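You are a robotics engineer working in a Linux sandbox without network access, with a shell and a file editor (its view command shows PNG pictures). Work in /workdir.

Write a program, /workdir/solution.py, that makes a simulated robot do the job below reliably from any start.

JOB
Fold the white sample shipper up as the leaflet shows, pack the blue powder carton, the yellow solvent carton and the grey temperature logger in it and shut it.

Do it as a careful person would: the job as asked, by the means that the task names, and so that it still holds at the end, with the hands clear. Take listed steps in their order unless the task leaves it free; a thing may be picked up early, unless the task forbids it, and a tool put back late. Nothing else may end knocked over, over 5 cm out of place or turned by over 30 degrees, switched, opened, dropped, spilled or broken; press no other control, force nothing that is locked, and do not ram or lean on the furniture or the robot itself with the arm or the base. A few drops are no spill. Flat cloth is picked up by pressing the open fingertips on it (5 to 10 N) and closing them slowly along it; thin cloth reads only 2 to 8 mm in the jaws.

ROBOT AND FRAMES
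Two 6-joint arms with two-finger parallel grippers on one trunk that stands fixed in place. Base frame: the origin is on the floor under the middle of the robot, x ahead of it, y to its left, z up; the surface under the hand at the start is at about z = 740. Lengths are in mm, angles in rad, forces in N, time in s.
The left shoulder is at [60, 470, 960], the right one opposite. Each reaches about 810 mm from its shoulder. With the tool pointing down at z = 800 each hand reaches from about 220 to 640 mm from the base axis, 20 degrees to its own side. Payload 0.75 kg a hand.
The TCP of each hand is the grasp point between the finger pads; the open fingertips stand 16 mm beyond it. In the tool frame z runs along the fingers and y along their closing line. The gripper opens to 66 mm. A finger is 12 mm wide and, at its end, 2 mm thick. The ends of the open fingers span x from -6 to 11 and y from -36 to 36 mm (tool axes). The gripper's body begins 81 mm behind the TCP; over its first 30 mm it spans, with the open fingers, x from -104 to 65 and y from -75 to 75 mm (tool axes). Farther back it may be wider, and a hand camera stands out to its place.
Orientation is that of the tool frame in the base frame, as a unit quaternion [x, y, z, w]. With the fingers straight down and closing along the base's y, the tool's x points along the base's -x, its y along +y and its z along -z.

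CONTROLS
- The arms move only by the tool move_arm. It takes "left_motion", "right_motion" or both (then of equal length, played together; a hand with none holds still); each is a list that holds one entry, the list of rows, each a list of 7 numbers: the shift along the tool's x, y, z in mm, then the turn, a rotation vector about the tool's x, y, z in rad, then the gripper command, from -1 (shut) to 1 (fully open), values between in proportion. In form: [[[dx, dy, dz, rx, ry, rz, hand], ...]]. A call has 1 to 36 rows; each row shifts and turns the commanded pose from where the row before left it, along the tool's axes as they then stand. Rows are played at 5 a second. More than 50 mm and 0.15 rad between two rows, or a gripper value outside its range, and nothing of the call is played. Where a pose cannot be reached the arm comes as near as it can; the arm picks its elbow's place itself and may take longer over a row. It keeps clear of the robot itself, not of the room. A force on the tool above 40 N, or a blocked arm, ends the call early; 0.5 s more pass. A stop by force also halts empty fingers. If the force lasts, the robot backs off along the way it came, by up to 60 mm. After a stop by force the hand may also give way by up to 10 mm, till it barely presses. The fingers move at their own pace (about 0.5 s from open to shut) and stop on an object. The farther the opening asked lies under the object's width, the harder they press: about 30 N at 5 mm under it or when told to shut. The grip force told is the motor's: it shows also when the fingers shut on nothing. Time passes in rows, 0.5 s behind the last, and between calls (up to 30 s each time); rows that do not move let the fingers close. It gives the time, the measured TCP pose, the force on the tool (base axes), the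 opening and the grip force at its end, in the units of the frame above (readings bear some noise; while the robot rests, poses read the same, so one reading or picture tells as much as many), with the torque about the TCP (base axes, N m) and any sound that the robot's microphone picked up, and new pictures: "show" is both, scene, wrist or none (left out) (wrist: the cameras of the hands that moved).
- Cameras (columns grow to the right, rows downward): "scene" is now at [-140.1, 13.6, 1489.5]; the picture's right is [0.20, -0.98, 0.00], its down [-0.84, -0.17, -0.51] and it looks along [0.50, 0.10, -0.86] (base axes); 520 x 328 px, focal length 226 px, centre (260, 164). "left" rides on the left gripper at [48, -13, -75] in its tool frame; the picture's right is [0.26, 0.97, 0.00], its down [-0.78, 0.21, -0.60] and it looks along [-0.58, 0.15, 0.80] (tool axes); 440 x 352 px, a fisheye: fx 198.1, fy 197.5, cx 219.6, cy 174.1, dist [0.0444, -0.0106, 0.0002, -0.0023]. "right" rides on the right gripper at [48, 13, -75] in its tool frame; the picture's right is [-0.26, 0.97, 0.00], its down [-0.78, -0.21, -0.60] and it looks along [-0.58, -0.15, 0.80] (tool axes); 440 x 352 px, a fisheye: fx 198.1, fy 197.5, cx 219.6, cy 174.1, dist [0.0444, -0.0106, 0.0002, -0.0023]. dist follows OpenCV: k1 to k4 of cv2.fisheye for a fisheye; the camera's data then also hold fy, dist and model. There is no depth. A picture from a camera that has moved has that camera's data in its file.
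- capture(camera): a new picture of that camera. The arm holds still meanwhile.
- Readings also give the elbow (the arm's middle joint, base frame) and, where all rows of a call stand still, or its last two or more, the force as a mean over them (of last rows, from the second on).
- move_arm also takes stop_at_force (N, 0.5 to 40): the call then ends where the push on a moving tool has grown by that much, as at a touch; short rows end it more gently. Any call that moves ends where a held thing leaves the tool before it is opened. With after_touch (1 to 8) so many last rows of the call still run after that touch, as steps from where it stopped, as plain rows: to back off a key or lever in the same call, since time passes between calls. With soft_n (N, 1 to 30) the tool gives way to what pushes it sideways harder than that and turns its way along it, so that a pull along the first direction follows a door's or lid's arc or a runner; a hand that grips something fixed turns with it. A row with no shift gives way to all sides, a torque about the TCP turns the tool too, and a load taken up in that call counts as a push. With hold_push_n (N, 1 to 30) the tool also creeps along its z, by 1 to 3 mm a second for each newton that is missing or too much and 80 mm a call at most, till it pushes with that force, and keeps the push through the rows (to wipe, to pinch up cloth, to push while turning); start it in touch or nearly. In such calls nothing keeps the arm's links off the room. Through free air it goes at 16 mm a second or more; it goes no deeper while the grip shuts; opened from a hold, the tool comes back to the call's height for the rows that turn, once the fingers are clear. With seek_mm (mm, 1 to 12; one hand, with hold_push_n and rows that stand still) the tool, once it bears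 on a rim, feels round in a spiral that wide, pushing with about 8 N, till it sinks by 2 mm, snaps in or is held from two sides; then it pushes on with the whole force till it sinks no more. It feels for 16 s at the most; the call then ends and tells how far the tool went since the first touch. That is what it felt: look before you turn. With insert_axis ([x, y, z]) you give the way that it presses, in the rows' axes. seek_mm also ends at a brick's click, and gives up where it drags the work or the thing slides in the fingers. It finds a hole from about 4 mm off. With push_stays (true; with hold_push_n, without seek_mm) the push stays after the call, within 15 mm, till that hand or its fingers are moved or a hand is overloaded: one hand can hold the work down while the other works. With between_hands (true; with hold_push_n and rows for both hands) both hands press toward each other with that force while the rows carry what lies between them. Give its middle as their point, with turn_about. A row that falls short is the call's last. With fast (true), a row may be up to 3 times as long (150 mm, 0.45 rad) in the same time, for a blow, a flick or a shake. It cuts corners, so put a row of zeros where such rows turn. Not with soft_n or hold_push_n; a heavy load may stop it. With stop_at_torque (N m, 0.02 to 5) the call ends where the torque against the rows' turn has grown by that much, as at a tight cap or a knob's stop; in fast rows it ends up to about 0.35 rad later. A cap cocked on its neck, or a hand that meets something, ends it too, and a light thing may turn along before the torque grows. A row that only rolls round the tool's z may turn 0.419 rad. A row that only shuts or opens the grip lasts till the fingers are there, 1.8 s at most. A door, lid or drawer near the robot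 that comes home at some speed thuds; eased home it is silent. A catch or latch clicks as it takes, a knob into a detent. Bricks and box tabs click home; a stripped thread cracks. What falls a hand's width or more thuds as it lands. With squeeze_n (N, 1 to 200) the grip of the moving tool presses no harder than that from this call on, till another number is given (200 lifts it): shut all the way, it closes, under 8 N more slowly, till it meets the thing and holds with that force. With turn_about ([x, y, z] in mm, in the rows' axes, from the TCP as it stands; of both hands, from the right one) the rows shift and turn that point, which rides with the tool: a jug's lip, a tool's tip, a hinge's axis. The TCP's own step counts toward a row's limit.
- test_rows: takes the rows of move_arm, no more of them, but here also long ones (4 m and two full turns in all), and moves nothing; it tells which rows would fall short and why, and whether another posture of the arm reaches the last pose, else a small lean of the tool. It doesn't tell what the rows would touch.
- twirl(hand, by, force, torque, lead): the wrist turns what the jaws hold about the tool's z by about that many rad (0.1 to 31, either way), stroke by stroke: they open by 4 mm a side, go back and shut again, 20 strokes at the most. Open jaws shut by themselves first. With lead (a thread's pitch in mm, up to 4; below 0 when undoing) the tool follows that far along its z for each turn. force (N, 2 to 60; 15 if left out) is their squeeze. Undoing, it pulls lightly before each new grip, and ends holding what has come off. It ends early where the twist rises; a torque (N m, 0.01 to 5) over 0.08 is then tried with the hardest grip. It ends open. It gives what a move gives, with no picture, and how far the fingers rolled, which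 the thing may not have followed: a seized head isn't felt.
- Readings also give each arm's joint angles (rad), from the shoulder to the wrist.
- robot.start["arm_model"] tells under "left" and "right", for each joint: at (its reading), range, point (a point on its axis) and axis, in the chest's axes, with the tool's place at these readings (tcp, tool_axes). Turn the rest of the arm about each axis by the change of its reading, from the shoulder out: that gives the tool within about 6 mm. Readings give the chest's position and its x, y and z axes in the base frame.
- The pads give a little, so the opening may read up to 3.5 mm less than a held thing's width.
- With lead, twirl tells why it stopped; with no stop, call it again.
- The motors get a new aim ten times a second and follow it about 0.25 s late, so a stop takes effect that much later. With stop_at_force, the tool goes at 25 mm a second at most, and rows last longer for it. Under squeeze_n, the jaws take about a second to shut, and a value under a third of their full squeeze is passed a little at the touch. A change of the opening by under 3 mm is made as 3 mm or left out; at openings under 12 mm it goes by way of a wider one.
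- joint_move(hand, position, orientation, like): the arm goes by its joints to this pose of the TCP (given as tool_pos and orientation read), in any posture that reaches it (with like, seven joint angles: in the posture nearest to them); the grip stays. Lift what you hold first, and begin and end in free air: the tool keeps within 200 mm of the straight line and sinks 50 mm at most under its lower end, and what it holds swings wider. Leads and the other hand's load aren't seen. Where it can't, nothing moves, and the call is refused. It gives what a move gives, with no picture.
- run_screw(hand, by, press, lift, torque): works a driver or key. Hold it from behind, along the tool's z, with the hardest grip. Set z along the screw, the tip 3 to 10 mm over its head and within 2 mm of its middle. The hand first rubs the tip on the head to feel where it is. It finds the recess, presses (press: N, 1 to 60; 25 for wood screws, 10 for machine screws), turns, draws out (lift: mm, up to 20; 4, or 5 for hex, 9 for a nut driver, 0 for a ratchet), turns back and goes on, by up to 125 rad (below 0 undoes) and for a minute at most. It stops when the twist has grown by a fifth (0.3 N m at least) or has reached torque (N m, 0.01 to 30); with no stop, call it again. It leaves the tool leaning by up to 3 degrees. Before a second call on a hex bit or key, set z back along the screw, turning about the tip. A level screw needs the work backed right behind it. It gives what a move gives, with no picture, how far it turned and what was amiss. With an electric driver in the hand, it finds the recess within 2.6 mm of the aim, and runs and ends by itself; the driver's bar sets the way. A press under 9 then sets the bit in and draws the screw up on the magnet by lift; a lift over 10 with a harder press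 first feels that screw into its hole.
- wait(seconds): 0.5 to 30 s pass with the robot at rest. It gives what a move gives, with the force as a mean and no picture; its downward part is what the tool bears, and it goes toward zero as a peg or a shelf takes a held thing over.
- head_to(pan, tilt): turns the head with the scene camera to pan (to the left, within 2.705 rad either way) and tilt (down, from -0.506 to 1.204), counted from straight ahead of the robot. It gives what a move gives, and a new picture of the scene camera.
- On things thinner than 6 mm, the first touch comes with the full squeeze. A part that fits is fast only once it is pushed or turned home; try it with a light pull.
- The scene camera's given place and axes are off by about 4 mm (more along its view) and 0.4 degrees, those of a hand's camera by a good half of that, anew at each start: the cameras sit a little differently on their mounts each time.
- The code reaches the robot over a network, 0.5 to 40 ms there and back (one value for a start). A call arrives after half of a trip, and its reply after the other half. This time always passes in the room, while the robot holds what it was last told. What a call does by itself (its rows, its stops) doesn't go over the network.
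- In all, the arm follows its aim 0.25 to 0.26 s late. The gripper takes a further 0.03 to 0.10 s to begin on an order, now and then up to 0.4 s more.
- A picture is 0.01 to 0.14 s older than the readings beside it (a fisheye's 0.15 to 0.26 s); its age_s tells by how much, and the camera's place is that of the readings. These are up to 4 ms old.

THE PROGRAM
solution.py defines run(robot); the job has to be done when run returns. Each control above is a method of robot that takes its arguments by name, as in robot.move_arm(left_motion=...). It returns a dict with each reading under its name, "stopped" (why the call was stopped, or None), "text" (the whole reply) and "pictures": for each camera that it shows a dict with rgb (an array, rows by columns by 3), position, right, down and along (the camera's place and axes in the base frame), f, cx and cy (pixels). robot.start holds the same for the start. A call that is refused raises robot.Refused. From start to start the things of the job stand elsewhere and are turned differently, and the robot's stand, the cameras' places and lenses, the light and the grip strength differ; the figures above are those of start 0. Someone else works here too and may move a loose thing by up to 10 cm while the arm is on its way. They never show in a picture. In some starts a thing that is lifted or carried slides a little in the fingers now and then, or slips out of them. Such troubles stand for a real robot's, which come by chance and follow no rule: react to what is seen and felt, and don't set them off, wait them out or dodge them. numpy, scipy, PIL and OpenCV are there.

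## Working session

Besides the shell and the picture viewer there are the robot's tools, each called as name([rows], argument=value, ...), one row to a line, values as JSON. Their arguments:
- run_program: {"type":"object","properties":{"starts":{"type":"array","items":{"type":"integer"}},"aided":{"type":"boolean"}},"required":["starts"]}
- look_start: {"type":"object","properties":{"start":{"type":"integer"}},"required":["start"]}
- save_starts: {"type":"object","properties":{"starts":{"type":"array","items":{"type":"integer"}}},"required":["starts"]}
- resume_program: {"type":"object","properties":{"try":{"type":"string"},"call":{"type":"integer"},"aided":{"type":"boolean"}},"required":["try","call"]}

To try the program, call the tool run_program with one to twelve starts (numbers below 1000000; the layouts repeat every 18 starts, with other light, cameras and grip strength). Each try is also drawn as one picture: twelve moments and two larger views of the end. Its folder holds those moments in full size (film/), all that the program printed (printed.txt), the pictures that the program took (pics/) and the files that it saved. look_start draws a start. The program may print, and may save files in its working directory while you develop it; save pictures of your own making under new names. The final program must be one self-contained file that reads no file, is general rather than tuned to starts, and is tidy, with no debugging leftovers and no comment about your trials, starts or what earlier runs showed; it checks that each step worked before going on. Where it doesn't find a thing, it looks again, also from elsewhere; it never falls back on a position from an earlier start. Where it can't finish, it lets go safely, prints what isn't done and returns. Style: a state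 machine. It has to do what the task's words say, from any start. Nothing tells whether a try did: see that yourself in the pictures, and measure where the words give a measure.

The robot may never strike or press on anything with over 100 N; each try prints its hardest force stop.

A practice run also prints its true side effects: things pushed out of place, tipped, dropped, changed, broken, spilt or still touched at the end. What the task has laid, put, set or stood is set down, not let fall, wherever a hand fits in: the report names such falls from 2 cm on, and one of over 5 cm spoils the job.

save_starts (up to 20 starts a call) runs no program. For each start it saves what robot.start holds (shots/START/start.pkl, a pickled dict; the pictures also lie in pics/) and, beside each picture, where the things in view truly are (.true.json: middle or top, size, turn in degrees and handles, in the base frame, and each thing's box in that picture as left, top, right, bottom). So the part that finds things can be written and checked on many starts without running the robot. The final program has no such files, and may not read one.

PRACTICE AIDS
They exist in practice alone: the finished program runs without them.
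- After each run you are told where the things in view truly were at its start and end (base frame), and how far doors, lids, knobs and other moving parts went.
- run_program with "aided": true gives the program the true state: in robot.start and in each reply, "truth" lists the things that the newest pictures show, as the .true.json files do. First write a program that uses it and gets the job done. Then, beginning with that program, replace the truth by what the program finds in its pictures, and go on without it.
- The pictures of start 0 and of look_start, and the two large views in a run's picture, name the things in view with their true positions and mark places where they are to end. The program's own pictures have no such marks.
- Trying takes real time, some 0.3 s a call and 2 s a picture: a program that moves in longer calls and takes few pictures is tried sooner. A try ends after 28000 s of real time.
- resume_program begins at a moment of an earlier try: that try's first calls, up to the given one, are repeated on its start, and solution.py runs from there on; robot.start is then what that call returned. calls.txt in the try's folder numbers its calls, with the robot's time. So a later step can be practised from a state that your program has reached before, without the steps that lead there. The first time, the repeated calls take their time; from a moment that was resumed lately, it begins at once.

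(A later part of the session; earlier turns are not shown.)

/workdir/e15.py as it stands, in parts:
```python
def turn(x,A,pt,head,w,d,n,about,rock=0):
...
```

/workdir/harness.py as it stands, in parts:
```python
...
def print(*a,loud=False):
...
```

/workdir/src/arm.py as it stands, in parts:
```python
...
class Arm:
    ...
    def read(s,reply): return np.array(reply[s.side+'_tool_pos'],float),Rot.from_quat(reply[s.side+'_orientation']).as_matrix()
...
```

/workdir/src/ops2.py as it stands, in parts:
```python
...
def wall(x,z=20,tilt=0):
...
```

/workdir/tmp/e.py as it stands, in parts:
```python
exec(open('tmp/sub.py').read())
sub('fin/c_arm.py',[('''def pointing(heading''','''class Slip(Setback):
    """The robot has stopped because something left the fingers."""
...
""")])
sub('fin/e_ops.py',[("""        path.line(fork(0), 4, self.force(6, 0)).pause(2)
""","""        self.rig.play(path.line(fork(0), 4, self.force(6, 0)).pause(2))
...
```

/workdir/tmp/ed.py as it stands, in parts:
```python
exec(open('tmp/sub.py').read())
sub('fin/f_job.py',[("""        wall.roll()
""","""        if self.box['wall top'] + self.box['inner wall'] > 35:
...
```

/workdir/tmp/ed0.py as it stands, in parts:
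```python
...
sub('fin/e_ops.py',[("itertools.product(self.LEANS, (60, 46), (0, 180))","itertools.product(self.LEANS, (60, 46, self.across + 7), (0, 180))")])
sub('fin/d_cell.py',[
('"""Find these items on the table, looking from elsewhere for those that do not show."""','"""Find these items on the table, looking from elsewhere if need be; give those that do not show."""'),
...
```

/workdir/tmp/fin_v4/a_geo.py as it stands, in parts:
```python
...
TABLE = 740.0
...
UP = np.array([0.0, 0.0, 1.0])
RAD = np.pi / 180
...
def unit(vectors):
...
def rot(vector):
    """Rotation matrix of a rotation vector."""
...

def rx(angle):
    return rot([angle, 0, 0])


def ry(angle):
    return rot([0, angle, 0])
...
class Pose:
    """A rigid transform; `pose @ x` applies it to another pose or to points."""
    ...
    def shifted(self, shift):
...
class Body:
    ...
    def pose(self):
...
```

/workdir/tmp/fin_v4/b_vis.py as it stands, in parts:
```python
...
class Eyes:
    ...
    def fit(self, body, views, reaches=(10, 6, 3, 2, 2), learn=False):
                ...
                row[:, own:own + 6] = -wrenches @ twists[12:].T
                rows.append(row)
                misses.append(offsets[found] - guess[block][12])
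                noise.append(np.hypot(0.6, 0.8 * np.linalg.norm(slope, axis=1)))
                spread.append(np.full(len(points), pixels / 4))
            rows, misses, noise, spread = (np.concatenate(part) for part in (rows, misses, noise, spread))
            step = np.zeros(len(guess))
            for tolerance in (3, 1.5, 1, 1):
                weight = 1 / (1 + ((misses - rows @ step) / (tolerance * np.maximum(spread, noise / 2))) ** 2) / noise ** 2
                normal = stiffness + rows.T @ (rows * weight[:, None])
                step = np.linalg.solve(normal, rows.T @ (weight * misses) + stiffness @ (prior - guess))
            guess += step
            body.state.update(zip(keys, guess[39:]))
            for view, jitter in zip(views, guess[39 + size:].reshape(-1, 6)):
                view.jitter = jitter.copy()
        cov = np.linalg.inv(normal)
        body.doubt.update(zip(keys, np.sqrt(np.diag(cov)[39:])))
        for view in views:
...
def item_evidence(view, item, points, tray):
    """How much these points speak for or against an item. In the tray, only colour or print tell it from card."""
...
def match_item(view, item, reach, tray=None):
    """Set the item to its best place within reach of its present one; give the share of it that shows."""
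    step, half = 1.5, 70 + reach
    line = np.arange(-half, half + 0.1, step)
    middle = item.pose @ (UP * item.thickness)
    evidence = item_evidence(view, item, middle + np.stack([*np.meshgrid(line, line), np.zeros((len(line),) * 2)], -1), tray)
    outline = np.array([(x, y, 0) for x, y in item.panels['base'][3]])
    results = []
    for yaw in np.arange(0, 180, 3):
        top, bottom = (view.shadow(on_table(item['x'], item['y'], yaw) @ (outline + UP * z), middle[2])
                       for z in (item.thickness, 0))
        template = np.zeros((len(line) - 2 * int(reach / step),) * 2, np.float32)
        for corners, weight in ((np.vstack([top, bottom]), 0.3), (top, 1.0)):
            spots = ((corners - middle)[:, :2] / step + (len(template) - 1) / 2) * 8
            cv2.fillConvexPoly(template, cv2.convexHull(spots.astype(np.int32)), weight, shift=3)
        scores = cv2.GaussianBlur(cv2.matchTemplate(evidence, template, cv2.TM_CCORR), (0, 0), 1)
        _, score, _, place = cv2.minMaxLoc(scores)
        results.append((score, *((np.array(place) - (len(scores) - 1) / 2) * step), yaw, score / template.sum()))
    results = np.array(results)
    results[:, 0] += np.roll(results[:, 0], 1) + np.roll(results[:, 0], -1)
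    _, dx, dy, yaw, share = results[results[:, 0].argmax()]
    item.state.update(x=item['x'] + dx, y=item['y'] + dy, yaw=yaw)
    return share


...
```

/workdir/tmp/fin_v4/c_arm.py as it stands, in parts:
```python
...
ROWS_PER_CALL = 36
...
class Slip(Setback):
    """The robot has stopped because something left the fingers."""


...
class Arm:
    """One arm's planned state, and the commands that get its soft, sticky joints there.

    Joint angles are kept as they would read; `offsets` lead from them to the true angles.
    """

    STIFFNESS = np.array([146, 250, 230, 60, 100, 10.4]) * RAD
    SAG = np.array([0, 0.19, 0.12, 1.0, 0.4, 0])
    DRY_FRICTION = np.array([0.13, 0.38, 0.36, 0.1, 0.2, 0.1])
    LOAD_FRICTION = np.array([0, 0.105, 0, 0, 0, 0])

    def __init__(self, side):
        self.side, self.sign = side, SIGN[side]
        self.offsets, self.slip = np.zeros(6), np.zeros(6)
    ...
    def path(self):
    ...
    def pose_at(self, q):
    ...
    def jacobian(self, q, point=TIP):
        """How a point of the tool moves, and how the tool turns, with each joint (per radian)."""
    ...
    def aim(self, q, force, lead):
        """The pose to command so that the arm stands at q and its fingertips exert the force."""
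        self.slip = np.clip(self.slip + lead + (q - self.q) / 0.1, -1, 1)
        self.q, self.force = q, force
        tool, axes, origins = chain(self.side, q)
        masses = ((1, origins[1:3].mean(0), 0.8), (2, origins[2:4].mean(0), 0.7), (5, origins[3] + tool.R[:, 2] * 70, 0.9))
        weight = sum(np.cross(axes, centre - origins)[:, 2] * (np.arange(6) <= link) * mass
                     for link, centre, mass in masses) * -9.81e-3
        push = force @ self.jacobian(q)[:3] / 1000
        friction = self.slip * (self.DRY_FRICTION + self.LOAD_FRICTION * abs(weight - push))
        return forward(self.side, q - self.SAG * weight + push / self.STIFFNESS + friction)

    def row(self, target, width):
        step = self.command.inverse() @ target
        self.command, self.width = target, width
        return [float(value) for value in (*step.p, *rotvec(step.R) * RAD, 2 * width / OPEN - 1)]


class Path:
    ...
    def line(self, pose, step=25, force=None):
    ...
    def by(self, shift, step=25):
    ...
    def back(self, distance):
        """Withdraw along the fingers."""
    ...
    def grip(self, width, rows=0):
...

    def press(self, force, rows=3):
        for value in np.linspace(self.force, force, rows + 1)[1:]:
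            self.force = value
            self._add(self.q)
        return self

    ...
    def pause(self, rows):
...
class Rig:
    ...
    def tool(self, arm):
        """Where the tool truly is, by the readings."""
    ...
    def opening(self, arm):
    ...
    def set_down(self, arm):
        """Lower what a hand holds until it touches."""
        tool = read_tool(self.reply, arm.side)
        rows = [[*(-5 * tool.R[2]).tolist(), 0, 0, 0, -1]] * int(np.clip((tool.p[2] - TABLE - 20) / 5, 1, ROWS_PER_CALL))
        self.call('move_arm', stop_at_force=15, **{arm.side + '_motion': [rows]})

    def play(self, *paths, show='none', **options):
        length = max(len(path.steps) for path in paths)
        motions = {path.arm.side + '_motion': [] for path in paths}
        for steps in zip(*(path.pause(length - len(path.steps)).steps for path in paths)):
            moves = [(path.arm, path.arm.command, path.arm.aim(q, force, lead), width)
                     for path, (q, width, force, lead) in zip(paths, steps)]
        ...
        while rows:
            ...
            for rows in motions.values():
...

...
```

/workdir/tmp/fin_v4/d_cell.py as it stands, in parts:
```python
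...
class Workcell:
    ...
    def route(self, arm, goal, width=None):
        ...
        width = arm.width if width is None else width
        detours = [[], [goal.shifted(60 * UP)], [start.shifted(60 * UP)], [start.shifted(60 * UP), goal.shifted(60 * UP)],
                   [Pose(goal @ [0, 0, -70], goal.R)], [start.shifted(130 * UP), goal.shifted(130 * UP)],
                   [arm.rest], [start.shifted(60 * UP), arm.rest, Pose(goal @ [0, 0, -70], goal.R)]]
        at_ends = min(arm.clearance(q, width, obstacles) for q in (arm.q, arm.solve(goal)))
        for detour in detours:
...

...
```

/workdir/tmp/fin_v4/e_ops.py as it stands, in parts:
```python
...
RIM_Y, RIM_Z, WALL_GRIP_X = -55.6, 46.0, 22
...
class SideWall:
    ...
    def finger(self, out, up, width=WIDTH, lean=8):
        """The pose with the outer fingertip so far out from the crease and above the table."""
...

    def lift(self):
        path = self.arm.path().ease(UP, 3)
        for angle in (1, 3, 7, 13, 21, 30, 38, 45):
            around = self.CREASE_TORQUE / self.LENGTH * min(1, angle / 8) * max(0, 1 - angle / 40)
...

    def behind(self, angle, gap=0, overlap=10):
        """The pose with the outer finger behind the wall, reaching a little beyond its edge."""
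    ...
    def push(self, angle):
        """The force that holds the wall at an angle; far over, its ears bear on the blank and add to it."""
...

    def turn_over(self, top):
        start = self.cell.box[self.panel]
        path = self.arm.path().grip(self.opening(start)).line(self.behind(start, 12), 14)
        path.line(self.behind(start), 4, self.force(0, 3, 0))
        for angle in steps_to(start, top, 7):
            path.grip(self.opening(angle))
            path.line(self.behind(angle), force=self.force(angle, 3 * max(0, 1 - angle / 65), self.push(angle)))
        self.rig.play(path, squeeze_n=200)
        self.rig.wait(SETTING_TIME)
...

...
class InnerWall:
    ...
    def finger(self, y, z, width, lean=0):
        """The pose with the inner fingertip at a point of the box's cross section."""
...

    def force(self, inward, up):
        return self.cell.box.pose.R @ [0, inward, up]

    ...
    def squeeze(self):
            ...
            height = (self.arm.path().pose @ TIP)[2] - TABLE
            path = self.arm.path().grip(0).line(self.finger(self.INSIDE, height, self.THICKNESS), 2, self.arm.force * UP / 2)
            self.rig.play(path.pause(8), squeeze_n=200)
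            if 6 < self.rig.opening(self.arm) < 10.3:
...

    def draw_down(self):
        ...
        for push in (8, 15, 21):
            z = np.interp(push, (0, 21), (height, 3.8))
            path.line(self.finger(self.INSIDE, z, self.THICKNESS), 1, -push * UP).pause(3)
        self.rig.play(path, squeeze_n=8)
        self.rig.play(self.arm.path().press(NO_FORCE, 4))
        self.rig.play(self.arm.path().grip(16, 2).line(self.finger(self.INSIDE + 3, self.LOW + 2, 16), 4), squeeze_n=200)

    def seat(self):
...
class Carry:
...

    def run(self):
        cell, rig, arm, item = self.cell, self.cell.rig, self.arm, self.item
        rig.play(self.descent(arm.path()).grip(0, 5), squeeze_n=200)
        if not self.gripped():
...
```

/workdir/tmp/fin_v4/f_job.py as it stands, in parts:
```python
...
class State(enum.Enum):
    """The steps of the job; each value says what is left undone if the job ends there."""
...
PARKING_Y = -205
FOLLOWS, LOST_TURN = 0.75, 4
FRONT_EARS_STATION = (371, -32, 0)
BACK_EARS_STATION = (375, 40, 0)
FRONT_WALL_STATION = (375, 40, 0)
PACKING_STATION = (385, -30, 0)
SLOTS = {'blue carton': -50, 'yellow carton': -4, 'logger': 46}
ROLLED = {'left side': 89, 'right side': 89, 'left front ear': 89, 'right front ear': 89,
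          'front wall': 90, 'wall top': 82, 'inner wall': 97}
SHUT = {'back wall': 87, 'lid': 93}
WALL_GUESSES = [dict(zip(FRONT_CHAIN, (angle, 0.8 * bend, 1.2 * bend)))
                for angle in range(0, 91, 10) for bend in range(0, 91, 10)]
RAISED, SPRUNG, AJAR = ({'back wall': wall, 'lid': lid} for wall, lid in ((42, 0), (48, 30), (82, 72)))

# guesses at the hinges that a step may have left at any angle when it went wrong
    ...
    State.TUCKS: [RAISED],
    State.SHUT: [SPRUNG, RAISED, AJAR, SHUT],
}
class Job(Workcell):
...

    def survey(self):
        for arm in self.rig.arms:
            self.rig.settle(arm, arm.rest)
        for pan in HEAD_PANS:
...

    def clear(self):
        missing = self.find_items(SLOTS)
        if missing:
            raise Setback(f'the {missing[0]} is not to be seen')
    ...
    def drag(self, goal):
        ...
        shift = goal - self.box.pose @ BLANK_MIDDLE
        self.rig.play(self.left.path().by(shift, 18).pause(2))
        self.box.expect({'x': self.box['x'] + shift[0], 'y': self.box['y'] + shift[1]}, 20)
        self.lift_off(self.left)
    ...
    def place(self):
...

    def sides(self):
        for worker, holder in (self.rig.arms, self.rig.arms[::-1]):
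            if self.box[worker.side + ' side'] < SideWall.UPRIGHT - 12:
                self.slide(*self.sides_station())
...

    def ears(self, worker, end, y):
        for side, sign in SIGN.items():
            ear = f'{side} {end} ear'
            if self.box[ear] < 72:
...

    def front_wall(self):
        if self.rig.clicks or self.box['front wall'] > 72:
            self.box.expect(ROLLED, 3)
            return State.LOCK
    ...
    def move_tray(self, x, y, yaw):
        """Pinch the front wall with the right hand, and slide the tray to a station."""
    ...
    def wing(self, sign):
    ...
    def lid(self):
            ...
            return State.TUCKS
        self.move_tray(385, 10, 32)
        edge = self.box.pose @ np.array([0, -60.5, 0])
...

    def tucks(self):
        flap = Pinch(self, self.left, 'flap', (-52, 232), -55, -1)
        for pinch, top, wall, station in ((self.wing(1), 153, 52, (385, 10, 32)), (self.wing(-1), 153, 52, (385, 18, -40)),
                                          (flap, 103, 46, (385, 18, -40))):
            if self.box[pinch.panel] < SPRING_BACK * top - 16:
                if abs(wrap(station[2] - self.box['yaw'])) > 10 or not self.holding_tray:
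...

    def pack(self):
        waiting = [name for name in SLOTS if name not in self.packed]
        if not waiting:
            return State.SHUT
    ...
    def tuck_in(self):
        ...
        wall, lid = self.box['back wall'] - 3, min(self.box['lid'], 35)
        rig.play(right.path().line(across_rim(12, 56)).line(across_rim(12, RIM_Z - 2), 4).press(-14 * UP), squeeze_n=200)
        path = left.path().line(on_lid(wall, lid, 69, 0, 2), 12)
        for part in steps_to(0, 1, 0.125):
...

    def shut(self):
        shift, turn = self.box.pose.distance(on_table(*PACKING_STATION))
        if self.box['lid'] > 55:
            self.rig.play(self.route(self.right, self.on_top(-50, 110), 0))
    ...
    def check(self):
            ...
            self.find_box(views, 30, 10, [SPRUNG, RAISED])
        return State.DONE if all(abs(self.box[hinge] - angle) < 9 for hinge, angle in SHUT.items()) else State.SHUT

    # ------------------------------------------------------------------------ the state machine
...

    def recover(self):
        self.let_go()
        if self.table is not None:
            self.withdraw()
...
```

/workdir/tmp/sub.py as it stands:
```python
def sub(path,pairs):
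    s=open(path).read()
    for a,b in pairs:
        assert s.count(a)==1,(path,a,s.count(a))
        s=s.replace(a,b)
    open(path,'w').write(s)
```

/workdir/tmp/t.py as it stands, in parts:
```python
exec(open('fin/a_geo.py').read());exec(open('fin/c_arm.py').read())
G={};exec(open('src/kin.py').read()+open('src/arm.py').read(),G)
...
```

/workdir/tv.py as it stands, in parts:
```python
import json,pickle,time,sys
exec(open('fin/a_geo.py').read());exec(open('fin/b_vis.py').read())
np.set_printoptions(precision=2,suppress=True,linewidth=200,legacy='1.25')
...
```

```bash
cd /workdir && python3 - <<'E'
exec(open('tmp/sub.py').read())
sub('fin/a_geo.py',[('''def rx(angle):
    return rot([angle, 0, 0])


''','')])
sub('fin/b_vis.py',[('''                weight = 1 / (1 + ((misses - rows @ step) / (tolerance * np.maximum(spread, noise / 2))) ** 2) / noise ** 2
''','''                stray = (misses - rows @ step) / (tolerance * np.maximum(spread, noise / 2))
                weight = 1 / (1 + stray ** 2) / noise ** 2
'''),('''    evidence = item_evidence(view, item, middle + np.stack([*np.meshgrid(line, line), np.zeros((len(line),) * 2)], -1), tray)
''','''    patch = middle + np.stack([*np.meshgrid(line, line), np.zeros((len(line),) * 2)], -1)
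    evidence = item_evidence(view, item, patch, tray)
''')])
sub('fin/c_arm.py',[('''        masses = ((1, origins[1:3].mean(0), 0.8), (2, origins[2:4].mean(0), 0.7), (5, origins[3] + tool.R[:, 2] * 70, 0.9))
''','''        masses = ((1, origins[1:3].mean(0), 0.8), (2, origins[2:4].mean(0), 0.7),
                  (5, origins[3] + tool.R[:, 2] * 70, 0.9))
'''),('''        rows = [[*(-5 * tool.R[2]).tolist(), 0, 0, 0, -1]] * int(np.clip((tool.p[2] - TABLE - 20) / 5, 1, ROWS_PER_CALL))
''','''        count = int(np.clip((tool.p[2] - TABLE - 20) / 5, 1, ROWS_PER_CALL))
        rows = [[*(-5 * tool.R[2]).tolist(), 0, 0, 0, -1]] * count
'''),('''    Joint angles are kept as they would read; `offsets` lead from them to the true angles.
    """
''','''    Joint angles are kept as they would read; `offsets` lead from them to the true angles. The tables
    give each joint's stiffness (N m per degree) and how far weight and friction leave it behind its aim.
    """
'''),('''    def row(self, target, width):
''','''    def row(self, target, width):
        """The row of move_arm that takes the commanded pose to the target."""
'''),('''    def play(self, *paths, show='none', **options):
''','''    def play(self, *paths, show='none', **options):
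        """Play a path of one hand, or one of each hand together."""
'''),('''    def press(self, force, rows=3):
''','''    def press(self, force, rows=3):
        """Change the force at the fingertips without moving."""
'''),('''    """The robot has stopped because something left the fingers."""''','''    """The robot has stopped, and dropped its commanded poses, because something left the fingers."""''')])
sub('fin/d_cell.py',[('''        detours = [[], [goal.shifted(60 * UP)], [start.shifted(60 * UP)], [start.shifted(60 * UP), goal.shifted(60 * UP)],
                   [Pose(goal @ [0, 0, -70], goal.R)], [start.shifted(130 * UP), goal.shifted(130 * UP)],
                   [arm.rest], [start.shifted(60 * UP), arm.rest, Pose(goal @ [0, 0, -70], goal.R)]]
''','''        over_start, over_goal, behind_goal = start.shifted(60 * UP), goal.shifted(60 * UP), goal @ Pose((0, 0, -70))
        detours = [[], [over_goal], [over_start], [over_start, over_goal], [behind_goal],
                   [start.shifted(130 * UP), goal.shifted(130 * UP)], [arm.rest], [over_start, arm.rest, behind_goal]]
''')])
sub('fin/e_ops.py',[('''            path.grip(self.opening(angle))
            path.line(self.behind(angle), force=self.force(angle, 0, np.interp(angle, (rest, top), (0, self.push(angle)))))
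''','''            push = np.interp(angle, (rest, top), (0, self.push(angle)))
            path.grip(self.opening(angle)).line(self.behind(angle), force=self.force(angle, 0, push))
'''),('''            path = self.arm.path().grip(0).line(self.finger(self.INSIDE, height, self.THICKNESS), 2, self.arm.force * UP / 2)
''','''            path = self.arm.path().grip(0).line(self.pinching(height), 2, self.arm.force * UP / 2)
'''),('''            z = np.interp(push, (0, 21), (height, 3.8))
            path.line(self.finger(self.INSIDE, z, self.THICKNESS), 1, -push * UP).pause(3)
''','''            path.line(self.pinching(np.interp(push, (0, 21), (height, 3.8))), 1, -push * UP).pause(3)
'''),('''        self.rig.play(self.arm.path().grip(16, 2).line(self.finger(self.INSIDE + 3, self.LOW + 2, 16), 4), squeeze_n=200)
''','''        path = self.arm.path().grip(16, 2).line(self.finger(self.INSIDE + 3, self.LOW + 2, 16), 4)
        self.rig.play(path, squeeze_n=200)
'''),('''    def force(self, inward, up):
        return self.cell.box.pose.R''','''    def pinching(self, z):
        """The pose with the fingers shut on the doubled wall."""
        return self.finger(self.INSIDE, z, self.THICKNESS)

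    def force(self, inward, up):
        return self.cell.box.pose.R'''),('''    def lift(self):
''','''    def lift(self):
        """Take the edge up by friction, and let it go."""
'''),('''    def turn_over(self, top):
''','''    def turn_over(self, top):
        """Push the wall far over till its crease has set, and follow it back."""
'''),('''    def run(self):
        cell, rig, arm, item''','''    def run(self):
        """Carry the item; give the views from over its new place."""
        cell, rig, arm, item''')])
sub('fin/f_job.py',[('''FOLLOWS, LOST_TURN = 0.75, 4
FRONT_EARS_STATION''','''# the blank follows only this share of the fingertips' turn, and only after so many degrees
FOLLOWS, LOST_TURN = 0.75, 4
# x, y and yaw of the shipper at which both hands reach what a step needs
FRONT_EARS_STATION'''),('''PACKING_STATION = (385, -30, 0)
SLOTS''','''LID_STATION = (385, 10, 32)
FLAP_STATION = (385, 18, -40)
PACKING_STATION = (385, -30, 0)
# the items' places along the tray, in the order of packing
SLOTS'''),('''SHUT = {'back wall': 87, 'lid': 93}
''',''),('''RAISED, SPRUNG, AJAR = ({'back wall': wall, 'lid': lid} for wall, lid in ((42, 0), (48, 30), (82, 72)))
''','''RAISED = {'back wall': 42, 'lid': 0}
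SPRUNG = {'back wall': 48, 'lid': 30}
AJAR = {'back wall': 82, 'lid': 72}
CLOSED = {'back wall': 87, 'lid': 93}
'''),('[SPRUNG, RAISED, AJAR, SHUT]','[SPRUNG, RAISED, AJAR, CLOSED]'),
('''        return State.DONE if all(abs(self.box[hinge] - angle) < 9 for hinge, angle in SHUT.items()) else State.SHUT
''','''        return State.DONE if all(abs(self.box[hinge] - angle) < 9 for hinge, angle in CLOSED.items()) else State.SHUT
'''),('self.move_tray(385, 10, 32)','self.move_tray(*LID_STATION)'),
('''        for pinch, top, wall, station in ((self.wing(1), 153, 52, (385, 10, 32)), (self.wing(-1), 153, 52, (385, 18, -40)),
                                          (flap, 103, 46, (385, 18, -40))):
''','''        for pinch, top, wall, station in ((self.wing(1), 153, 52, LID_STATION), (self.wing(-1), 153, 52, FLAP_STATION),
                                          (flap, 103, 46, FLAP_STATION)):
'''),('''        rig.play(right.path().line(across_rim(12, 56)).line(across_rim(12, RIM_Z - 2), 4).press(-14 * UP), squeeze_n=200)
''','''        path = right.path().line(across_rim(12, 56)).line(across_rim(12, RIM_Z - 2), 4).press(-14 * UP)
        rig.play(path, squeeze_n=200)
'''),
('''    def survey(self):
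''','''    def survey(self):
        """Find the blank and the table."""
'''),('''    def clear(self):
''','''    def clear(self):
        """Park one item that lies where the blank has to turn."""
'''),('''    def sides(self):
''','''    def sides(self):
        """Raise each side with one hand while the other holds the base down."""
'''),('''    def ears(self, worker, end, y):
''','''    def ears(self, worker, end, y):
        """Fold in the two ears at one end of the sides."""
'''),('''    def front_wall(self):
''','''    def front_wall(self):
        """Stand the front wall up and roll the inner wall over the ears."""
'''),('''    def tucks(self):
''','''    def tucks(self):
        """Fold the next wing or the flap; when all are folded, slide the tray to where it is packed."""
'''),('''    def pack(self):
''','''    def pack(self):
        """Pack the next item; one that is not on the table may have fallen into the tray."""
'''),('''    def shut(self):
''','''    def shut(self):
        """Tuck the flap in, unless the lid is nearly down already, and press the lid home."""
'''),('''    def recover(self):
''','''    def recover(self):
        """Let go, and find out anew where the shipper is and how it stands."""
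''')])
E
./b.sh; awk 'length>120{print FILENAME":"FNR": "$0}' fin/*.py; cat > tmp/coup.py <<'E'
exec(open('solution.py').read())
np.set_printoptions(precision=2,suppress=True)
a=Arm('left')
for q,d in(([0.2,0.36,2.3,0.646,0.47,-0.3],[9,-55,0]),([0.695,0.616,1.789,0.506,0.473,0.346],[9,0,0])):
    J=a.jacobian(np.array(q)/RAD)[:3]
    C=J@np.diag(RAD/a.STIFFNESS)@J.T/1000
    print(C, 'k',-(C[2]@unit(np.array(d,float)))/C[2,2], a.pose_at(np.array(q)/RAD).R[:,2])
E
python3 tmp/coup.py
```

```text
2125 solution.py
[[ 1.63  0.12  0.55]
 [ 0.12  0.85 -0.17]
 [ 0.55 -0.17  0.52]] k -0.5027001167451975 [ 0.04 -0.29 -0.96]
[[ 1.84  0.28  0.75]
 [ 0.28  1.36 -0.65]
 [ 0.75 -0.65  1.28]] k -0.5840189096062983 [ 0.09 -0.36 -0.93]
```

```bash
cd /workdir && python3 - <<'E'
exec(open('tmp/sub.py').read())
sub('fin/f_job.py',[('''        self.rig.play(self.left.path().by(shift, 18).pause(2))
''','''        self.rig.play(self.left.path().press(4 * unit(shift) - 10 * UP, 1).by(shift, 18).pause(2))
''')])
E
./b.sh && python3 mc.py 3 2>&1 | tail -30; cp -r fin tmp/fin_v5; ./b.sh "setbacks=6"
```

```text
2125 solution.py
front_wall.seat.draw_down {'rfing': 7}
lid.fold {'lbox': 9}
shut.tuck_in {'lbox': -11}
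shut.lift_off {'lbox': -10}
failures 0
2251 solution.py
```

run_program(starts=[189,190,191,192,193,194,301,402,503,604,705,806], aided=true)

```text
start 189: the program ran to its end; ended at 795 s after 242 calls; force stops 0; side effects: none; picture: runs/077_start189/film.png
truly, at the start (base frame, mm): white sample shipper middle [388.0, 269.0, 741.0], turned -94.0 degrees; blue powder carton middle [344.0, -194.0, 755.0], turned -18.0 degrees; white sample shipper inside top [390.0, 269.0, 743.0], turned -94.0 degrees; yellow solvent carton middle [578.0, -38.0, 755.0], turned -167.0 degrees; grey temperature logger middle [392.0, -19.0, 749.0], turned 161.0 degrees; white sample shipper back wall middle [469.0, 263.0, 741.0], turned to -0.0 degrees (shut 90.0, open 0.0); white sample shipper lid middle [544.0, 258.0, 741.0], turned to -0.0 degrees (shut 90.0, open 0.0); white sample shipper left back ear middle [476.0, 371.0, 741.0], turned to 0.0 degrees (shut 90.0, open 0.0); white sample shipper right back ear middle [460.0, 156.0, 741.0], turned to 0.0 degrees (shut 90.0, open 0.0); white sample shipper left side middle [397.0, 377.0, 741.0], turned to 0.0 degrees (shut 90.0, open 0.0); white sample shipper right side middle [380.0, 162.0, 741.0], turned to 0.0 degrees (shut 90.0, open 0.0); white sample shipper front wall middle [308.0, 275.0, 741.0], turned to -0.0 degrees (shut 90.0, open 0.0); white sample shipper left lid wing middle [554.0, 355.0, 741.0], turned to 0.0 degrees (shut 90.0, open 0.0); white sample shipper right lid wing middle [540.0, 160.0, 741.0], turned to 0.0 degrees (shut 90.0, open 0.0); white sample shipper wall top middle [283.0, 277.0, 741.0], turned to -0.0 degrees (shut 90.0, open 0.0); white sample shipper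 left front ear middle [314.0, 383.0, 741.0], turned to -0.0 degrees (shut 90.0, open 0.0)
truly, at the end (base frame, mm): white sample shipper inside top [394.0, -30.0, 743.0], turned -1.0 degrees; white sample shipper wall top middle [393.0, -88.0, 784.0], turned to 90.9 degrees (shut 90.0, open 0.0); white sample shipper front wall middle [392.0, -91.0, 763.0], turned to 89.3 degrees (shut 90.0, open 0.0); white sample shipper inner wall middle [393.0, -84.0, 763.0], turned to 88.2 degrees (shut 90.0, open 0.0); white sample shipper lid flap middle [393.0, -80.0, 764.0], turned to 85.0 degrees (shut 90.0, open 0.0)
truly, parts that move: white sample shipper back wall turns from 90 (shut) to 0 (open) degrees: -0 at the start, -3.2 to 90.6 on the way, 87.1 at the end; white sample shipper lid turns from 90 (shut) to 0 (open) degrees: -0 at the start, -3.3 to 94.5 on the way, 94.5 at the end; white sample shipper left back ear turns from 90 (shut) to 0 (open) degrees: 0 at the start, -35.4 to 149.9 on the way, 89.3 at the end; white sample shipper right back ear turns from 90 (shut) to 0 (open) degrees: 0 at the start, -39 to 150.6 on the way, 89.3 at the end; white sample shipper left side turns from 90 (shut) to 0 (open) degrees: 0 at the start, 0 to 148.3 on the way, 89.5 at the end; white sample shipper right side turns from 90 (shut) to 0 (open) degrees: 0 at the start, 0 to 149.1 on the way, 89.5 at the end; white sample shipper front wall turns from 90 (shut) to 0 (open) degrees: -0 at the start, -1.2 to 90.6 on the way, 89.3 at the end; white sample shipper left lid wing turns from 90 (shut) to 0 (open) degrees: 0 at the start, 0 to 150 on the way, 87.9 at the end
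167 seat.draw_down heard: click, click
END t=795 real=835 at 394 -32 -1 err -5 -1 0 LFE90(-6) LS90(+4) WT91(-8) IW88(+8) FW89(+1) LBE89(-1) RFE90(-7) BW87(-4) RS90(+2) LW88(+0) RBE89(-0) LID94(-1) FL85(-24) RW88(+2)

start 190: the program ran to its end; ended at 832 s after 246 calls; force stops 1, the hardest at 40 N; side effects: none; picture: runs/077_start190/film.png
truly, at the start (base frame, mm): white sample shipper middle [465.0, 260.0, 741.0], turned -13.0 degrees; blue powder carton middle [433.0, -108.0, 755.0], turned -106.0 degrees; white sample shipper inside top [466.0, 262.0, 743.0], turned -13.0 degrees; yellow solvent carton middle [514.0, -35.0, 755.0], turned -171.0 degrees; grey temperature logger middle [383.0, 52.0, 749.0], turned 150.0 degrees; white sample shipper left side middle [360.0, 284.0, 741.0], turned to 0.0 degrees (shut 90.0, open 0.0); white sample shipper left back ear middle [378.0, 362.0, 741.0], turned to 0.0 degrees (shut 90.0, open 0.0); white sample shipper back wall middle [483.0, 339.0, 741.0], turned to -0.0 degrees (shut 90.0, open 0.0); white sample shipper left front ear middle [342.0, 204.0, 741.0], turned to -0.0 degrees (shut 90.0, open 0.0); white sample shipper left lid wing middle [406.0, 437.0, 741.0], turned to 0.0 degrees (shut 90.0, open 0.0); white sample shipper front wall middle [447.0, 182.0, 741.0], turned to -0.0 degrees (shut 90.0, open 0.0); white sample shipper lid middle [500.0, 413.0, 741.0], turned to -0.0 degrees (shut 90.0, open 0.0); white sample shipper wall top middle [442.0, 157.0, 741.0], turned to -0.0 degrees (shut 90.0, open 0.0); white sample shipper inner wall middle [436.0, 133.0, 741.0], turned to 0.0 degrees (shut 90.0, open 0.0); white sample shipper right side middle [571.0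, 236.0, 741.0], turned to 0.0 degrees (shut 90.0, open 0.0); white sample shipper right back ear middle [589.0, 314.0, 741.0], turned to 0.0 degrees (shut 90.0, open 0.0)
truly, at the end (base frame, mm): white sample shipper inside top [378.0, -37.0, 743.0], turned -1.0 degrees; white sample shipper wall top middle [377.0, -95.0, 784.0], turned to 91.0 degrees (shut 90.0, open 0.0); white sample shipper front wall middle [377.0, -98.0, 763.0], turned to 89.3 degrees (shut 90.0, open 0.0); white sample shipper inner wall middle [377.0, -91.0, 763.0], turned to 88.0 degrees (shut 90.0, open 0.0); white sample shipper lid flap middle [377.0, -87.0, 765.0], turned to 85.2 degrees (shut 90.0, open 0.0)
truly, parts that move: white sample shipper left side turns from 90 (shut) to 0 (open) degrees: 0 at the start, 0 to 145.4 on the way, 89.4 at the end; white sample shipper left back ear turns from 90 (shut) to 0 (open) degrees: 0 at the start, -26 to 149.8 on the way, 89.3 at the end; white sample shipper back wall turns from 90 (shut) to 0 (open) degrees: -0 at the start, -1.2 to 90.6 on the way, 87.1 at the end; white sample shipper left front ear turns from 90 (shut) to 0 (open) degrees: -0 at the start, -26 to 150.3 on the way, 89.5 at the end; white sample shipper left lid wing turns from 90 (shut) to 0 (open) degrees: 0 at the start, 0 to 149.8 on the way, 87.9 at the end; white sample shipper front wall turns from 90 (shut) to 0 (open) degrees: -0 at the start, -2.4 to 90.1 on the way, 89.3 at the end; white sample shipper lid turns from 90 (shut) to 0 (open) degrees: -0 at the start, -1.9 to 94.3 on the way, 94.3 at the end; white sample shipper wall top turns from 90 (shut) to 0 (open) degrees: -0 at the start, -0.6 to 97.9 on the way, 91 at the end
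161 SETBACK [('front_wall', 1865), ('seat', 1457), ('draw_down', 1444), ('squeeze', 1434)]
Setback while raising the front wall: a move ended early: stopped in row 2 (left hand): the force on the tool passed its limit at 40 N (the readings are from after the stop); the commanded pose is now the measured one.
174 lock.press_rim heard: click, click
END t=832 real=879 at 378 -39 -1 err 2 1 0 LW88(+2) LBE89(-0) LS89(+3) LID94(-0) BW87(+0) FL85(-25) IW88(+9) LFE90(-7) WT91(-8) FW89(-0) RW88(+1) RBE89(-0) RS90(+2) RFE90(-4)

start 191: the program ran to its end; ended at 802 s after 242 calls; force stops 0; side effects: none; picture: runs/077_start191/film.png
truly, at the start (base frame, mm): white sample shipper middle [456.0, 329.0, 741.0], turned -158.0 degrees; blue powder carton middle [469.0, -49.0, 755.0], turned -103.0 degrees; white sample shipper inside top [457.0, 327.0, 743.0], turned -158.0 degrees; yellow solvent carton middle [369.0, 71.0, 755.0], turned 96.0 degrees; grey temperature logger middle [268.0, -38.0, 749.0], turned 99.0 degrees; white sample shipper right lid wing middle [426.0, 145.0, 741.0], turned to 0.0 degrees (shut 90.0, open 0.0); white sample shipper right front ear middle [325.0, 365.0, 741.0], turned to -0.0 degrees (shut 90.0, open 0.0); white sample shipper right back ear middle [387.0, 214.0, 741.0], turned to 0.0 degrees (shut 90.0, open 0.0); white sample shipper right side middle [356.0, 288.0, 741.0], turned to 0.0 degrees (shut 90.0, open 0.0); white sample shipper front wall middle [426.0, 404.0, 741.0], turned to -0.0 degrees (shut 90.0, open 0.0); white sample shipper wall top middle [416.0, 427.0, 741.0], turned to -0.0 degrees (shut 90.0, open 0.0); white sample shipper inner wall middle [407.0, 449.0, 741.0], turned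 to 0.0 degrees (shut 90.0, open 0.0); white sample shipper lid flap middle [542.0, 118.0, 741.0], turned to 0.0 degrees (shut 90.0, open 0.0); white sample shipper back wall middle [487.0, 254.0, 741.0], turned to -0.0 degrees (shut 90.0, open 0.0); white sample shipper lid middle [515.0, 184.0, 741.0], turned to -0.0 degrees (shut 90.0, open 0.0); white sample shipper left front ear middle [525.0, 446.0, 741.0], turned to -0.0 degrees (shut 90.0, open 0.0)
truly, at the end (base frame, mm): white sample shipper middle [372.0, -37.0, 741.0], turned -2.0 degrees; white sample shipper inside top [372.0, -35.0, 743.0], turned -2.0 degrees; white sample shipper wall top middle [370.0, -93.0, 785.0], turned to 90.6 degrees (shut 90.0, open 0.0); white sample shipper front wall middle [370.0, -96.0, 763.0], turned to 89.3 degrees (shut 90.0, open 0.0); white sample shipper inner wall middle [370.0, -89.0, 763.0], turned to 88.4 degrees (shut 90.0, open 0.0)
truly, parts that move: white sample shipper right lid wing turns from 90 (shut) to 0 (open) degrees: 0 at the start, -0.5 to 150.5 on the way, 88.1 at the end; white sample shipper right front ear turns from 90 (shut) to 0 (open) degrees: -0 at the start, -31.6 to 150.4 on the way, 89.6 at the end; white sample shipper right back ear turns from 90 (shut) to 0 (open) degrees: 0 at the start, -31.5 to 151.8 on the way, 89.4 at the end; white sample shipper right side turns from 90 (shut) to 0 (open) degrees: 0 at the start, 0 to 147.4 on the way, 90.1 at the end; white sample shipper front wall turns from 90 (shut) to 0 (open) degrees: -0 at the start, -2.2 to 90.1 on the way, 89.3 at the end; white sample shipper wall top turns from 90 (shut) to 0 (open) degrees: -0 at the start, -0.5 to 97.6 on the way, 90.6 at the end;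 white sample shipper inner wall turns from 90 (shut) to 0 (open) degrees: 0 at the start, 0 to 110.5 on the way, 88.4 at the end; white sample shipper lid flap turns from 90 (shut) to 0 (open) degrees: 0 at the start, -15.5 to 114.6 on the way, 84.4 at the end
167 seat.draw_down heard: click, click
END t=802 real=859 at 372 -37 -2 err 4 -3 -0 RFE90(-8) IW88(+8) WT91(-7) FW89(+1) RW88(-0) RS90(+2) RBE89(-1) LFE90(-8) FL84(-23) LID95(-1) BW87(-4) LS90(+4) LBE89(-1) LW88(+2)

start 192: the program ran to its end; ended at 891 s after 292 calls; force stops 0; side effects: none; picture: runs/077_start192/film.png
truly, at the start (base frame, mm): white sample shipper middle [515.0, 213.0, 741.0], turned 120.0 degrees; blue powder carton middle [406.0, -81.0, 755.0], turned 157.0 degrees; white sample shipper inside top [513.0, 213.0, 743.0], turned 120.0 degrees; yellow solvent carton middle [518.0, -163.0, 755.0], turned -64.0 degrees; grey temperature logger middle [541.0, -23.0, 749.0], turned -116.0 degrees; white sample shipper right lid wing middle [329.0, 218.0, 741.0], turned to 0.0 degrees (shut 90.0, open 0.0); white sample shipper right back ear middle [392.0, 267.0, 741.0], turned to 0.0 degrees (shut 90.0, open 0.0); white sample shipper left lid wing middle [426.0, 49.0, 741.0], turned to 0.0 degrees (shut 90.0, open 0.0); white sample shipper lid middle [380.0, 135.0, 741.0], turned to -0.0 degrees (shut 90.0, open 0.0); white sample shipper back wall middle [445.0, 173.0, 741.0], turned to -0.0 degrees (shut 90.0, open 0.0); white sample shipper lid flap middle [318.0, 99.0, 741.0], turned to 0.0 degrees (shut 90.0, open 0.0); white sample shipper right side middle [461.0, 307.0, 741.0], turned to 0.0 degrees (shut 90.0, open 0.0); white sample shipper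 left back ear middle [500.0, 80.0, 741.0], turned to 0.0 degrees (shut 90.0, open 0.0); white sample shipper right front ear middle [532.0, 348.0, 741.0], turned to -0.0 degrees (shut 90.0, open 0.0); white sample shipper front wall middle [585.0, 254.0, 741.0], turned to -0.0 degrees (shut 90.0, open 0.0); white sample shipper left side middle [569.0, 120.0, 741.0], turned to 0.0 degrees (shut 90.0, open 0.0)
truly, at the end (base frame, mm): white sample shipper inside top [381.0, -36.0, 743.0], turned -2.0 degrees; white sample shipper wall top middle [380.0, -93.0, 785.0], turned to 90.2 degrees (shut 90.0, open 0.0); white sample shipper front wall middle [380.0, -97.0, 763.0], turned to 89.3 degrees (shut 90.0, open 0.0); white sample shipper inner wall middle [380.0, -89.0, 763.0], turned to 88.8 degrees (shut 90.0, open 0.0); white sample shipper lid flap middle [380.0, -85.0, 765.0], turned to 85.3 degrees (shut 90.0, open 0.0)
truly, parts that move: white sample shipper right lid wing turns from 90 (shut) to 0 (open) degrees: 0 at the start, 0 to 150.3 on the way, 88 at the end; white sample shipper right back ear turns from 90 (shut) to 0 (open) degrees: 0 at the start, -27.9 to 147 on the way, 89.3 at the end; white sample shipper left lid wing turns from 90 (shut) to 0 (open) degrees: 0 at the start, 0 to 151.1 on the way, 88.2 at the end; white sample shipper lid turns from 90 (shut) to 0 (open) degrees: -0 at the start, -0.4 to 94.1 on the way, 94.1 at the end; white sample shipper back wall turns from 90 (shut) to 0 (open) degrees: -0 at the start, -3.8 to 90.6 on the way, 87.1 at the end; white sample shipper lid flap turns from 90 (shut) to 0 (open) degrees: 0 at the start, -14.3 to 116.3 on the way, 85.3 at the end; white sample shipper right side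 turns from 90 (shut) to 0 (open) degrees: 0 at the start, 0 to 146.6 on the way, 90 at the end; white sample shipper left back ear turns from 90 (shut) to 0 (open) degrees: 0 at the start, -36 to 150.2 on the way, 89.3 at the end
217 seat.draw_down heard: click, click
END t=891 real=946 at 381 -37 -2 err -0 4 1 LW88(-2) FL85(-26) LID94(-2) LBE89(-1) RBE89(-3) RS90(+3) RW88(+3) BW87(+2) RFE90(-5) LS90(+3) FW89(-2) WT90(-8) IW89(+8) LFE90(-5)

start 193: the program ran to its end; ended at 895 s after 277 calls; force stops 0; side effects: none; picture: runs/077_start193/film.png
truly, at the start (base frame, mm): white sample shipper middle [561.0, 251.0, 741.0], turned 0.0 degrees; blue powder carton middle [521.0, -51.0, 755.0], turned 76.0 degrees; white sample shipper inside top [561.0, 252.0, 743.0], turned 0.0 degrees; yellow solvent carton middle [375.0, 154.0, 755.0], turned -8.0 degrees; grey temperature logger middle [401.0, -35.0, 749.0], turned -91.0 degrees; white sample shipper left side middle [452.0, 251.0, 741.0], turned to 0.0 degrees (shut 90.0, open 0.0); white sample shipper left front ear middle [452.0, 169.0, 741.0], turned to -0.0 degrees (shut 90.0, open 0.0); white sample shipper left back ear middle [453.0, 331.0, 741.0], turned to 0.0 degrees (shut 90.0, open 0.0); white sample shipper left lid wing middle [464.0, 410.0, 741.0], turned to 0.0 degrees (shut 90.0, open 0.0); white sample shipper front wall middle [560.0, 170.0, 741.0], turned to -0.0 degrees (shut 90.0, open 0.0); white sample shipper wall top middle [560.0, 145.0, 741.0], turned to -0.0 degrees (shut 90.0, open 0.0); white sample shipper back wall middle [561.0, 331.0, 741.0], turned to -0.0 degrees (shut 90.0, open 0.0); white sample shipper inner wall middle [560.0, 120.0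, 741.0], turned to 0.0 degrees (shut 90.0, open 0.0); white sample shipper lid middle [562.0, 407.0, 741.0], turned to -0.0 degrees (shut 90.0, open 0.0); white sample shipper lid flap middle [562.0, 478.0, 741.0], turned to 0.0 degrees (shut 90.0, open 0.0); white sample shipper right side middle [669.0, 250.0, 741.0], turned to 0.0 degrees (shut 90.0, open 0.0)
truly, at the end (base frame, mm): white sample shipper inside top [377.0, -36.0, 743.0], turned -1.0 degrees; white sample shipper wall top middle [376.0, -93.0, 784.0], turned to 90.7 degrees (shut 90.0, open 0.0); white sample shipper front wall middle [376.0, -97.0, 763.0], turned to 89.3 degrees (shut 90.0, open 0.0); white sample shipper inner wall middle [376.0, -89.0, 763.0], turned to 88.4 degrees (shut 90.0, open 0.0); white sample shipper lid flap middle [376.0, -85.0, 765.0], turned to 85.1 degrees (shut 90.0, open 0.0)
truly, parts that move: white sample shipper left side turns from 90 (shut) to 0 (open) degrees: 0 at the start, 0 to 147.3 on the way, 89.6 at the end; white sample shipper left front ear turns from 90 (shut) to 0 (open) degrees: -0 at the start, -31.1 to 150.1 on the way, 89.5 at the end; white sample shipper left back ear turns from 90 (shut) to 0 (open) degrees: 0 at the start, -31 to 149.5 on the way, 89.3 at the end; white sample shipper left lid wing turns from 90 (shut) to 0 (open) degrees: 0 at the start, 0 to 149.8 on the way, 87.9 at the end; white sample shipper front wall turns from 90 (shut) to 0 (open) degrees: -0 at the start, -1.7 to 90.6 on the way, 89.3 at the end; white sample shipper wall top turns from 90 (shut) to 0 (open) degrees: -0 at the start, -0.6 to 98.1 on the way, 90.7 at the end; white sample shipper back wall turns from 90 (shut) to 0 (open) degrees: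 -0 at the start, -5.6 to 90.6 on the way, 87.1 at the end; white sample shipper inner wall turns from 90 (shut) to 0 (open) degrees: 0 at the start, 0 to 109.2 on the way, 88.4 at the end
202 seat.draw_down heard: click, click
END t=895 real=941 at 377 -37 -1 err 3 1 0 LW88(+2) LBE89(-1) LS90(+3) FL85(-27) LID94(+3) LFE90(-7) BW87(-2) IW88(+7) WT91(-10) FW89(+0) RW88(+1) RBE89(-0) RS90(+3) RFE90(-8)

start 194: the program ran to its end; ended at 791 s after 241 calls; force stops 0; side effects: none; picture: runs/077_start194/film.png
truly, at the start (base frame, mm): white sample shipper middle [549.0, 216.0, 741.0], turned 0.0 degrees; blue powder carton middle [548.0, -167.0, 755.0], turned 106.0 degrees; white sample shipper inside top [549.0, 218.0, 743.0], turned 0.0 degrees; yellow solvent carton middle [494.0, -44.0, 755.0], turned -28.0 degrees; grey temperature logger middle [332.0, -15.0, 749.0], turned -72.0 degrees; white sample shipper left front ear middle [442.0, 132.0, 741.0], turned to -0.0 degrees (shut 90.0, open 0.0); white sample shipper left side middle [441.0, 215.0, 741.0], turned to 0.0 degrees (shut 90.0, open 0.0); white sample shipper left back ear middle [440.0, 295.0, 741.0], turned to 0.0 degrees (shut 90.0, open 0.0); white sample shipper inner wall middle [550.0, 86.0, 741.0], turned to 0.0 degrees (shut 90.0, open 0.0); white sample shipper wall top middle [550.0, 110.0, 741.0], turned to -0.0 degrees (shut 90.0, open 0.0); white sample shipper left lid wing middle [450.0, 374.0, 741.0], turned to 0.0 degrees (shut 90.0, open 0.0); white sample shipper front wall middle [550.0, 135.0, 741.0], turned to -0.0 degrees (shut 90.0, open 0.0); white sample shipper back wall middle [548.0, 297.0, 741.0], turned to -0.0 degrees (shut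 90.0, open 0.0); white sample shipper lid middle [548.0, 372.0, 741.0], turned to -0.0 degrees (shut 90.0, open 0.0); white sample shipper lid flap middle [547.0, 443.0, 741.0], turned to 0.0 degrees (shut 90.0, open 0.0); white sample shipper right front ear middle [658.0, 134.0, 741.0], turned to -0.0 degrees (shut 90.0, open 0.0)
truly, at the end (base frame, mm): white sample shipper inside top [383.0, -30.0, 743.0], turned -1.0 degrees; white sample shipper wall top middle [382.0, -88.0, 785.0], turned to 87.9 degrees (shut 90.0, open 0.0); white sample shipper front wall middle [382.0, -91.0, 763.0], turned to 89.3 degrees (shut 90.0, open 0.0); white sample shipper inner wall middle [382.0, -84.0, 764.0], turned to 91.1 degrees (shut 90.0, open 0.0); white sample shipper lid flap middle [382.0, -80.0, 766.0], turned to 85.9 degrees (shut 90.0, open 0.0)
truly, parts that move: white sample shipper left front ear turns from 90 (shut) to 0 (open) degrees: -0 at the start, -40.1 to 150.4 on the way, 89.6 at the end; white sample shipper left side turns from 90 (shut) to 0 (open) degrees: 0 at the start, 0 to 149.4 on the way, 89.9 at the end; white sample shipper left back ear turns from 90 (shut) to 0 (open) degrees: 0 at the start, -40.1 to 149.8 on the way, 89.3 at the end; white sample shipper inner wall turns from 90 (shut) to 0 (open) degrees: 0 at the start, 0 to 110.3 on the way, 91.1 at the end; white sample shipper wall top turns from 90 (shut) to 0 (open) degrees: -0 at the start, -0.6 to 97.9 on the way, 87.9 at the end; white sample shipper left lid wing turns from 90 (shut) to 0 (open) degrees: 0 at the start, 0 to 151.3 on the way, 87.7 at the end; white sample shipper front wall turns from 90 (shut) to 0 (open) degrees: -0 at the start, -2 to 90.3 on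 the way, 89.3 at the end; white sample shipper back wall turns from 90 (shut) to 0 (open) degrees: -0 at the start, -2 to 90.6 on the way, 87.1 at the end
166 seat.draw_down heard: click, click
END t=791 real=831 at 383 -32 -1 err 1 -1 0 LW88(-0) LBE89(-1) LFE90(-9) IW91(+4) FL86(-26) WT88(-5) LID94(-1) LS90(+3) FW89(-1) BW87(+0) RW88(+2) RBE89(+0) RS89(+3) RFE90(-1)

start 301: the program ran to its end; ended at 844 s after 258 calls; force stops 0; side effects: none; picture: runs/077_start301/film.png
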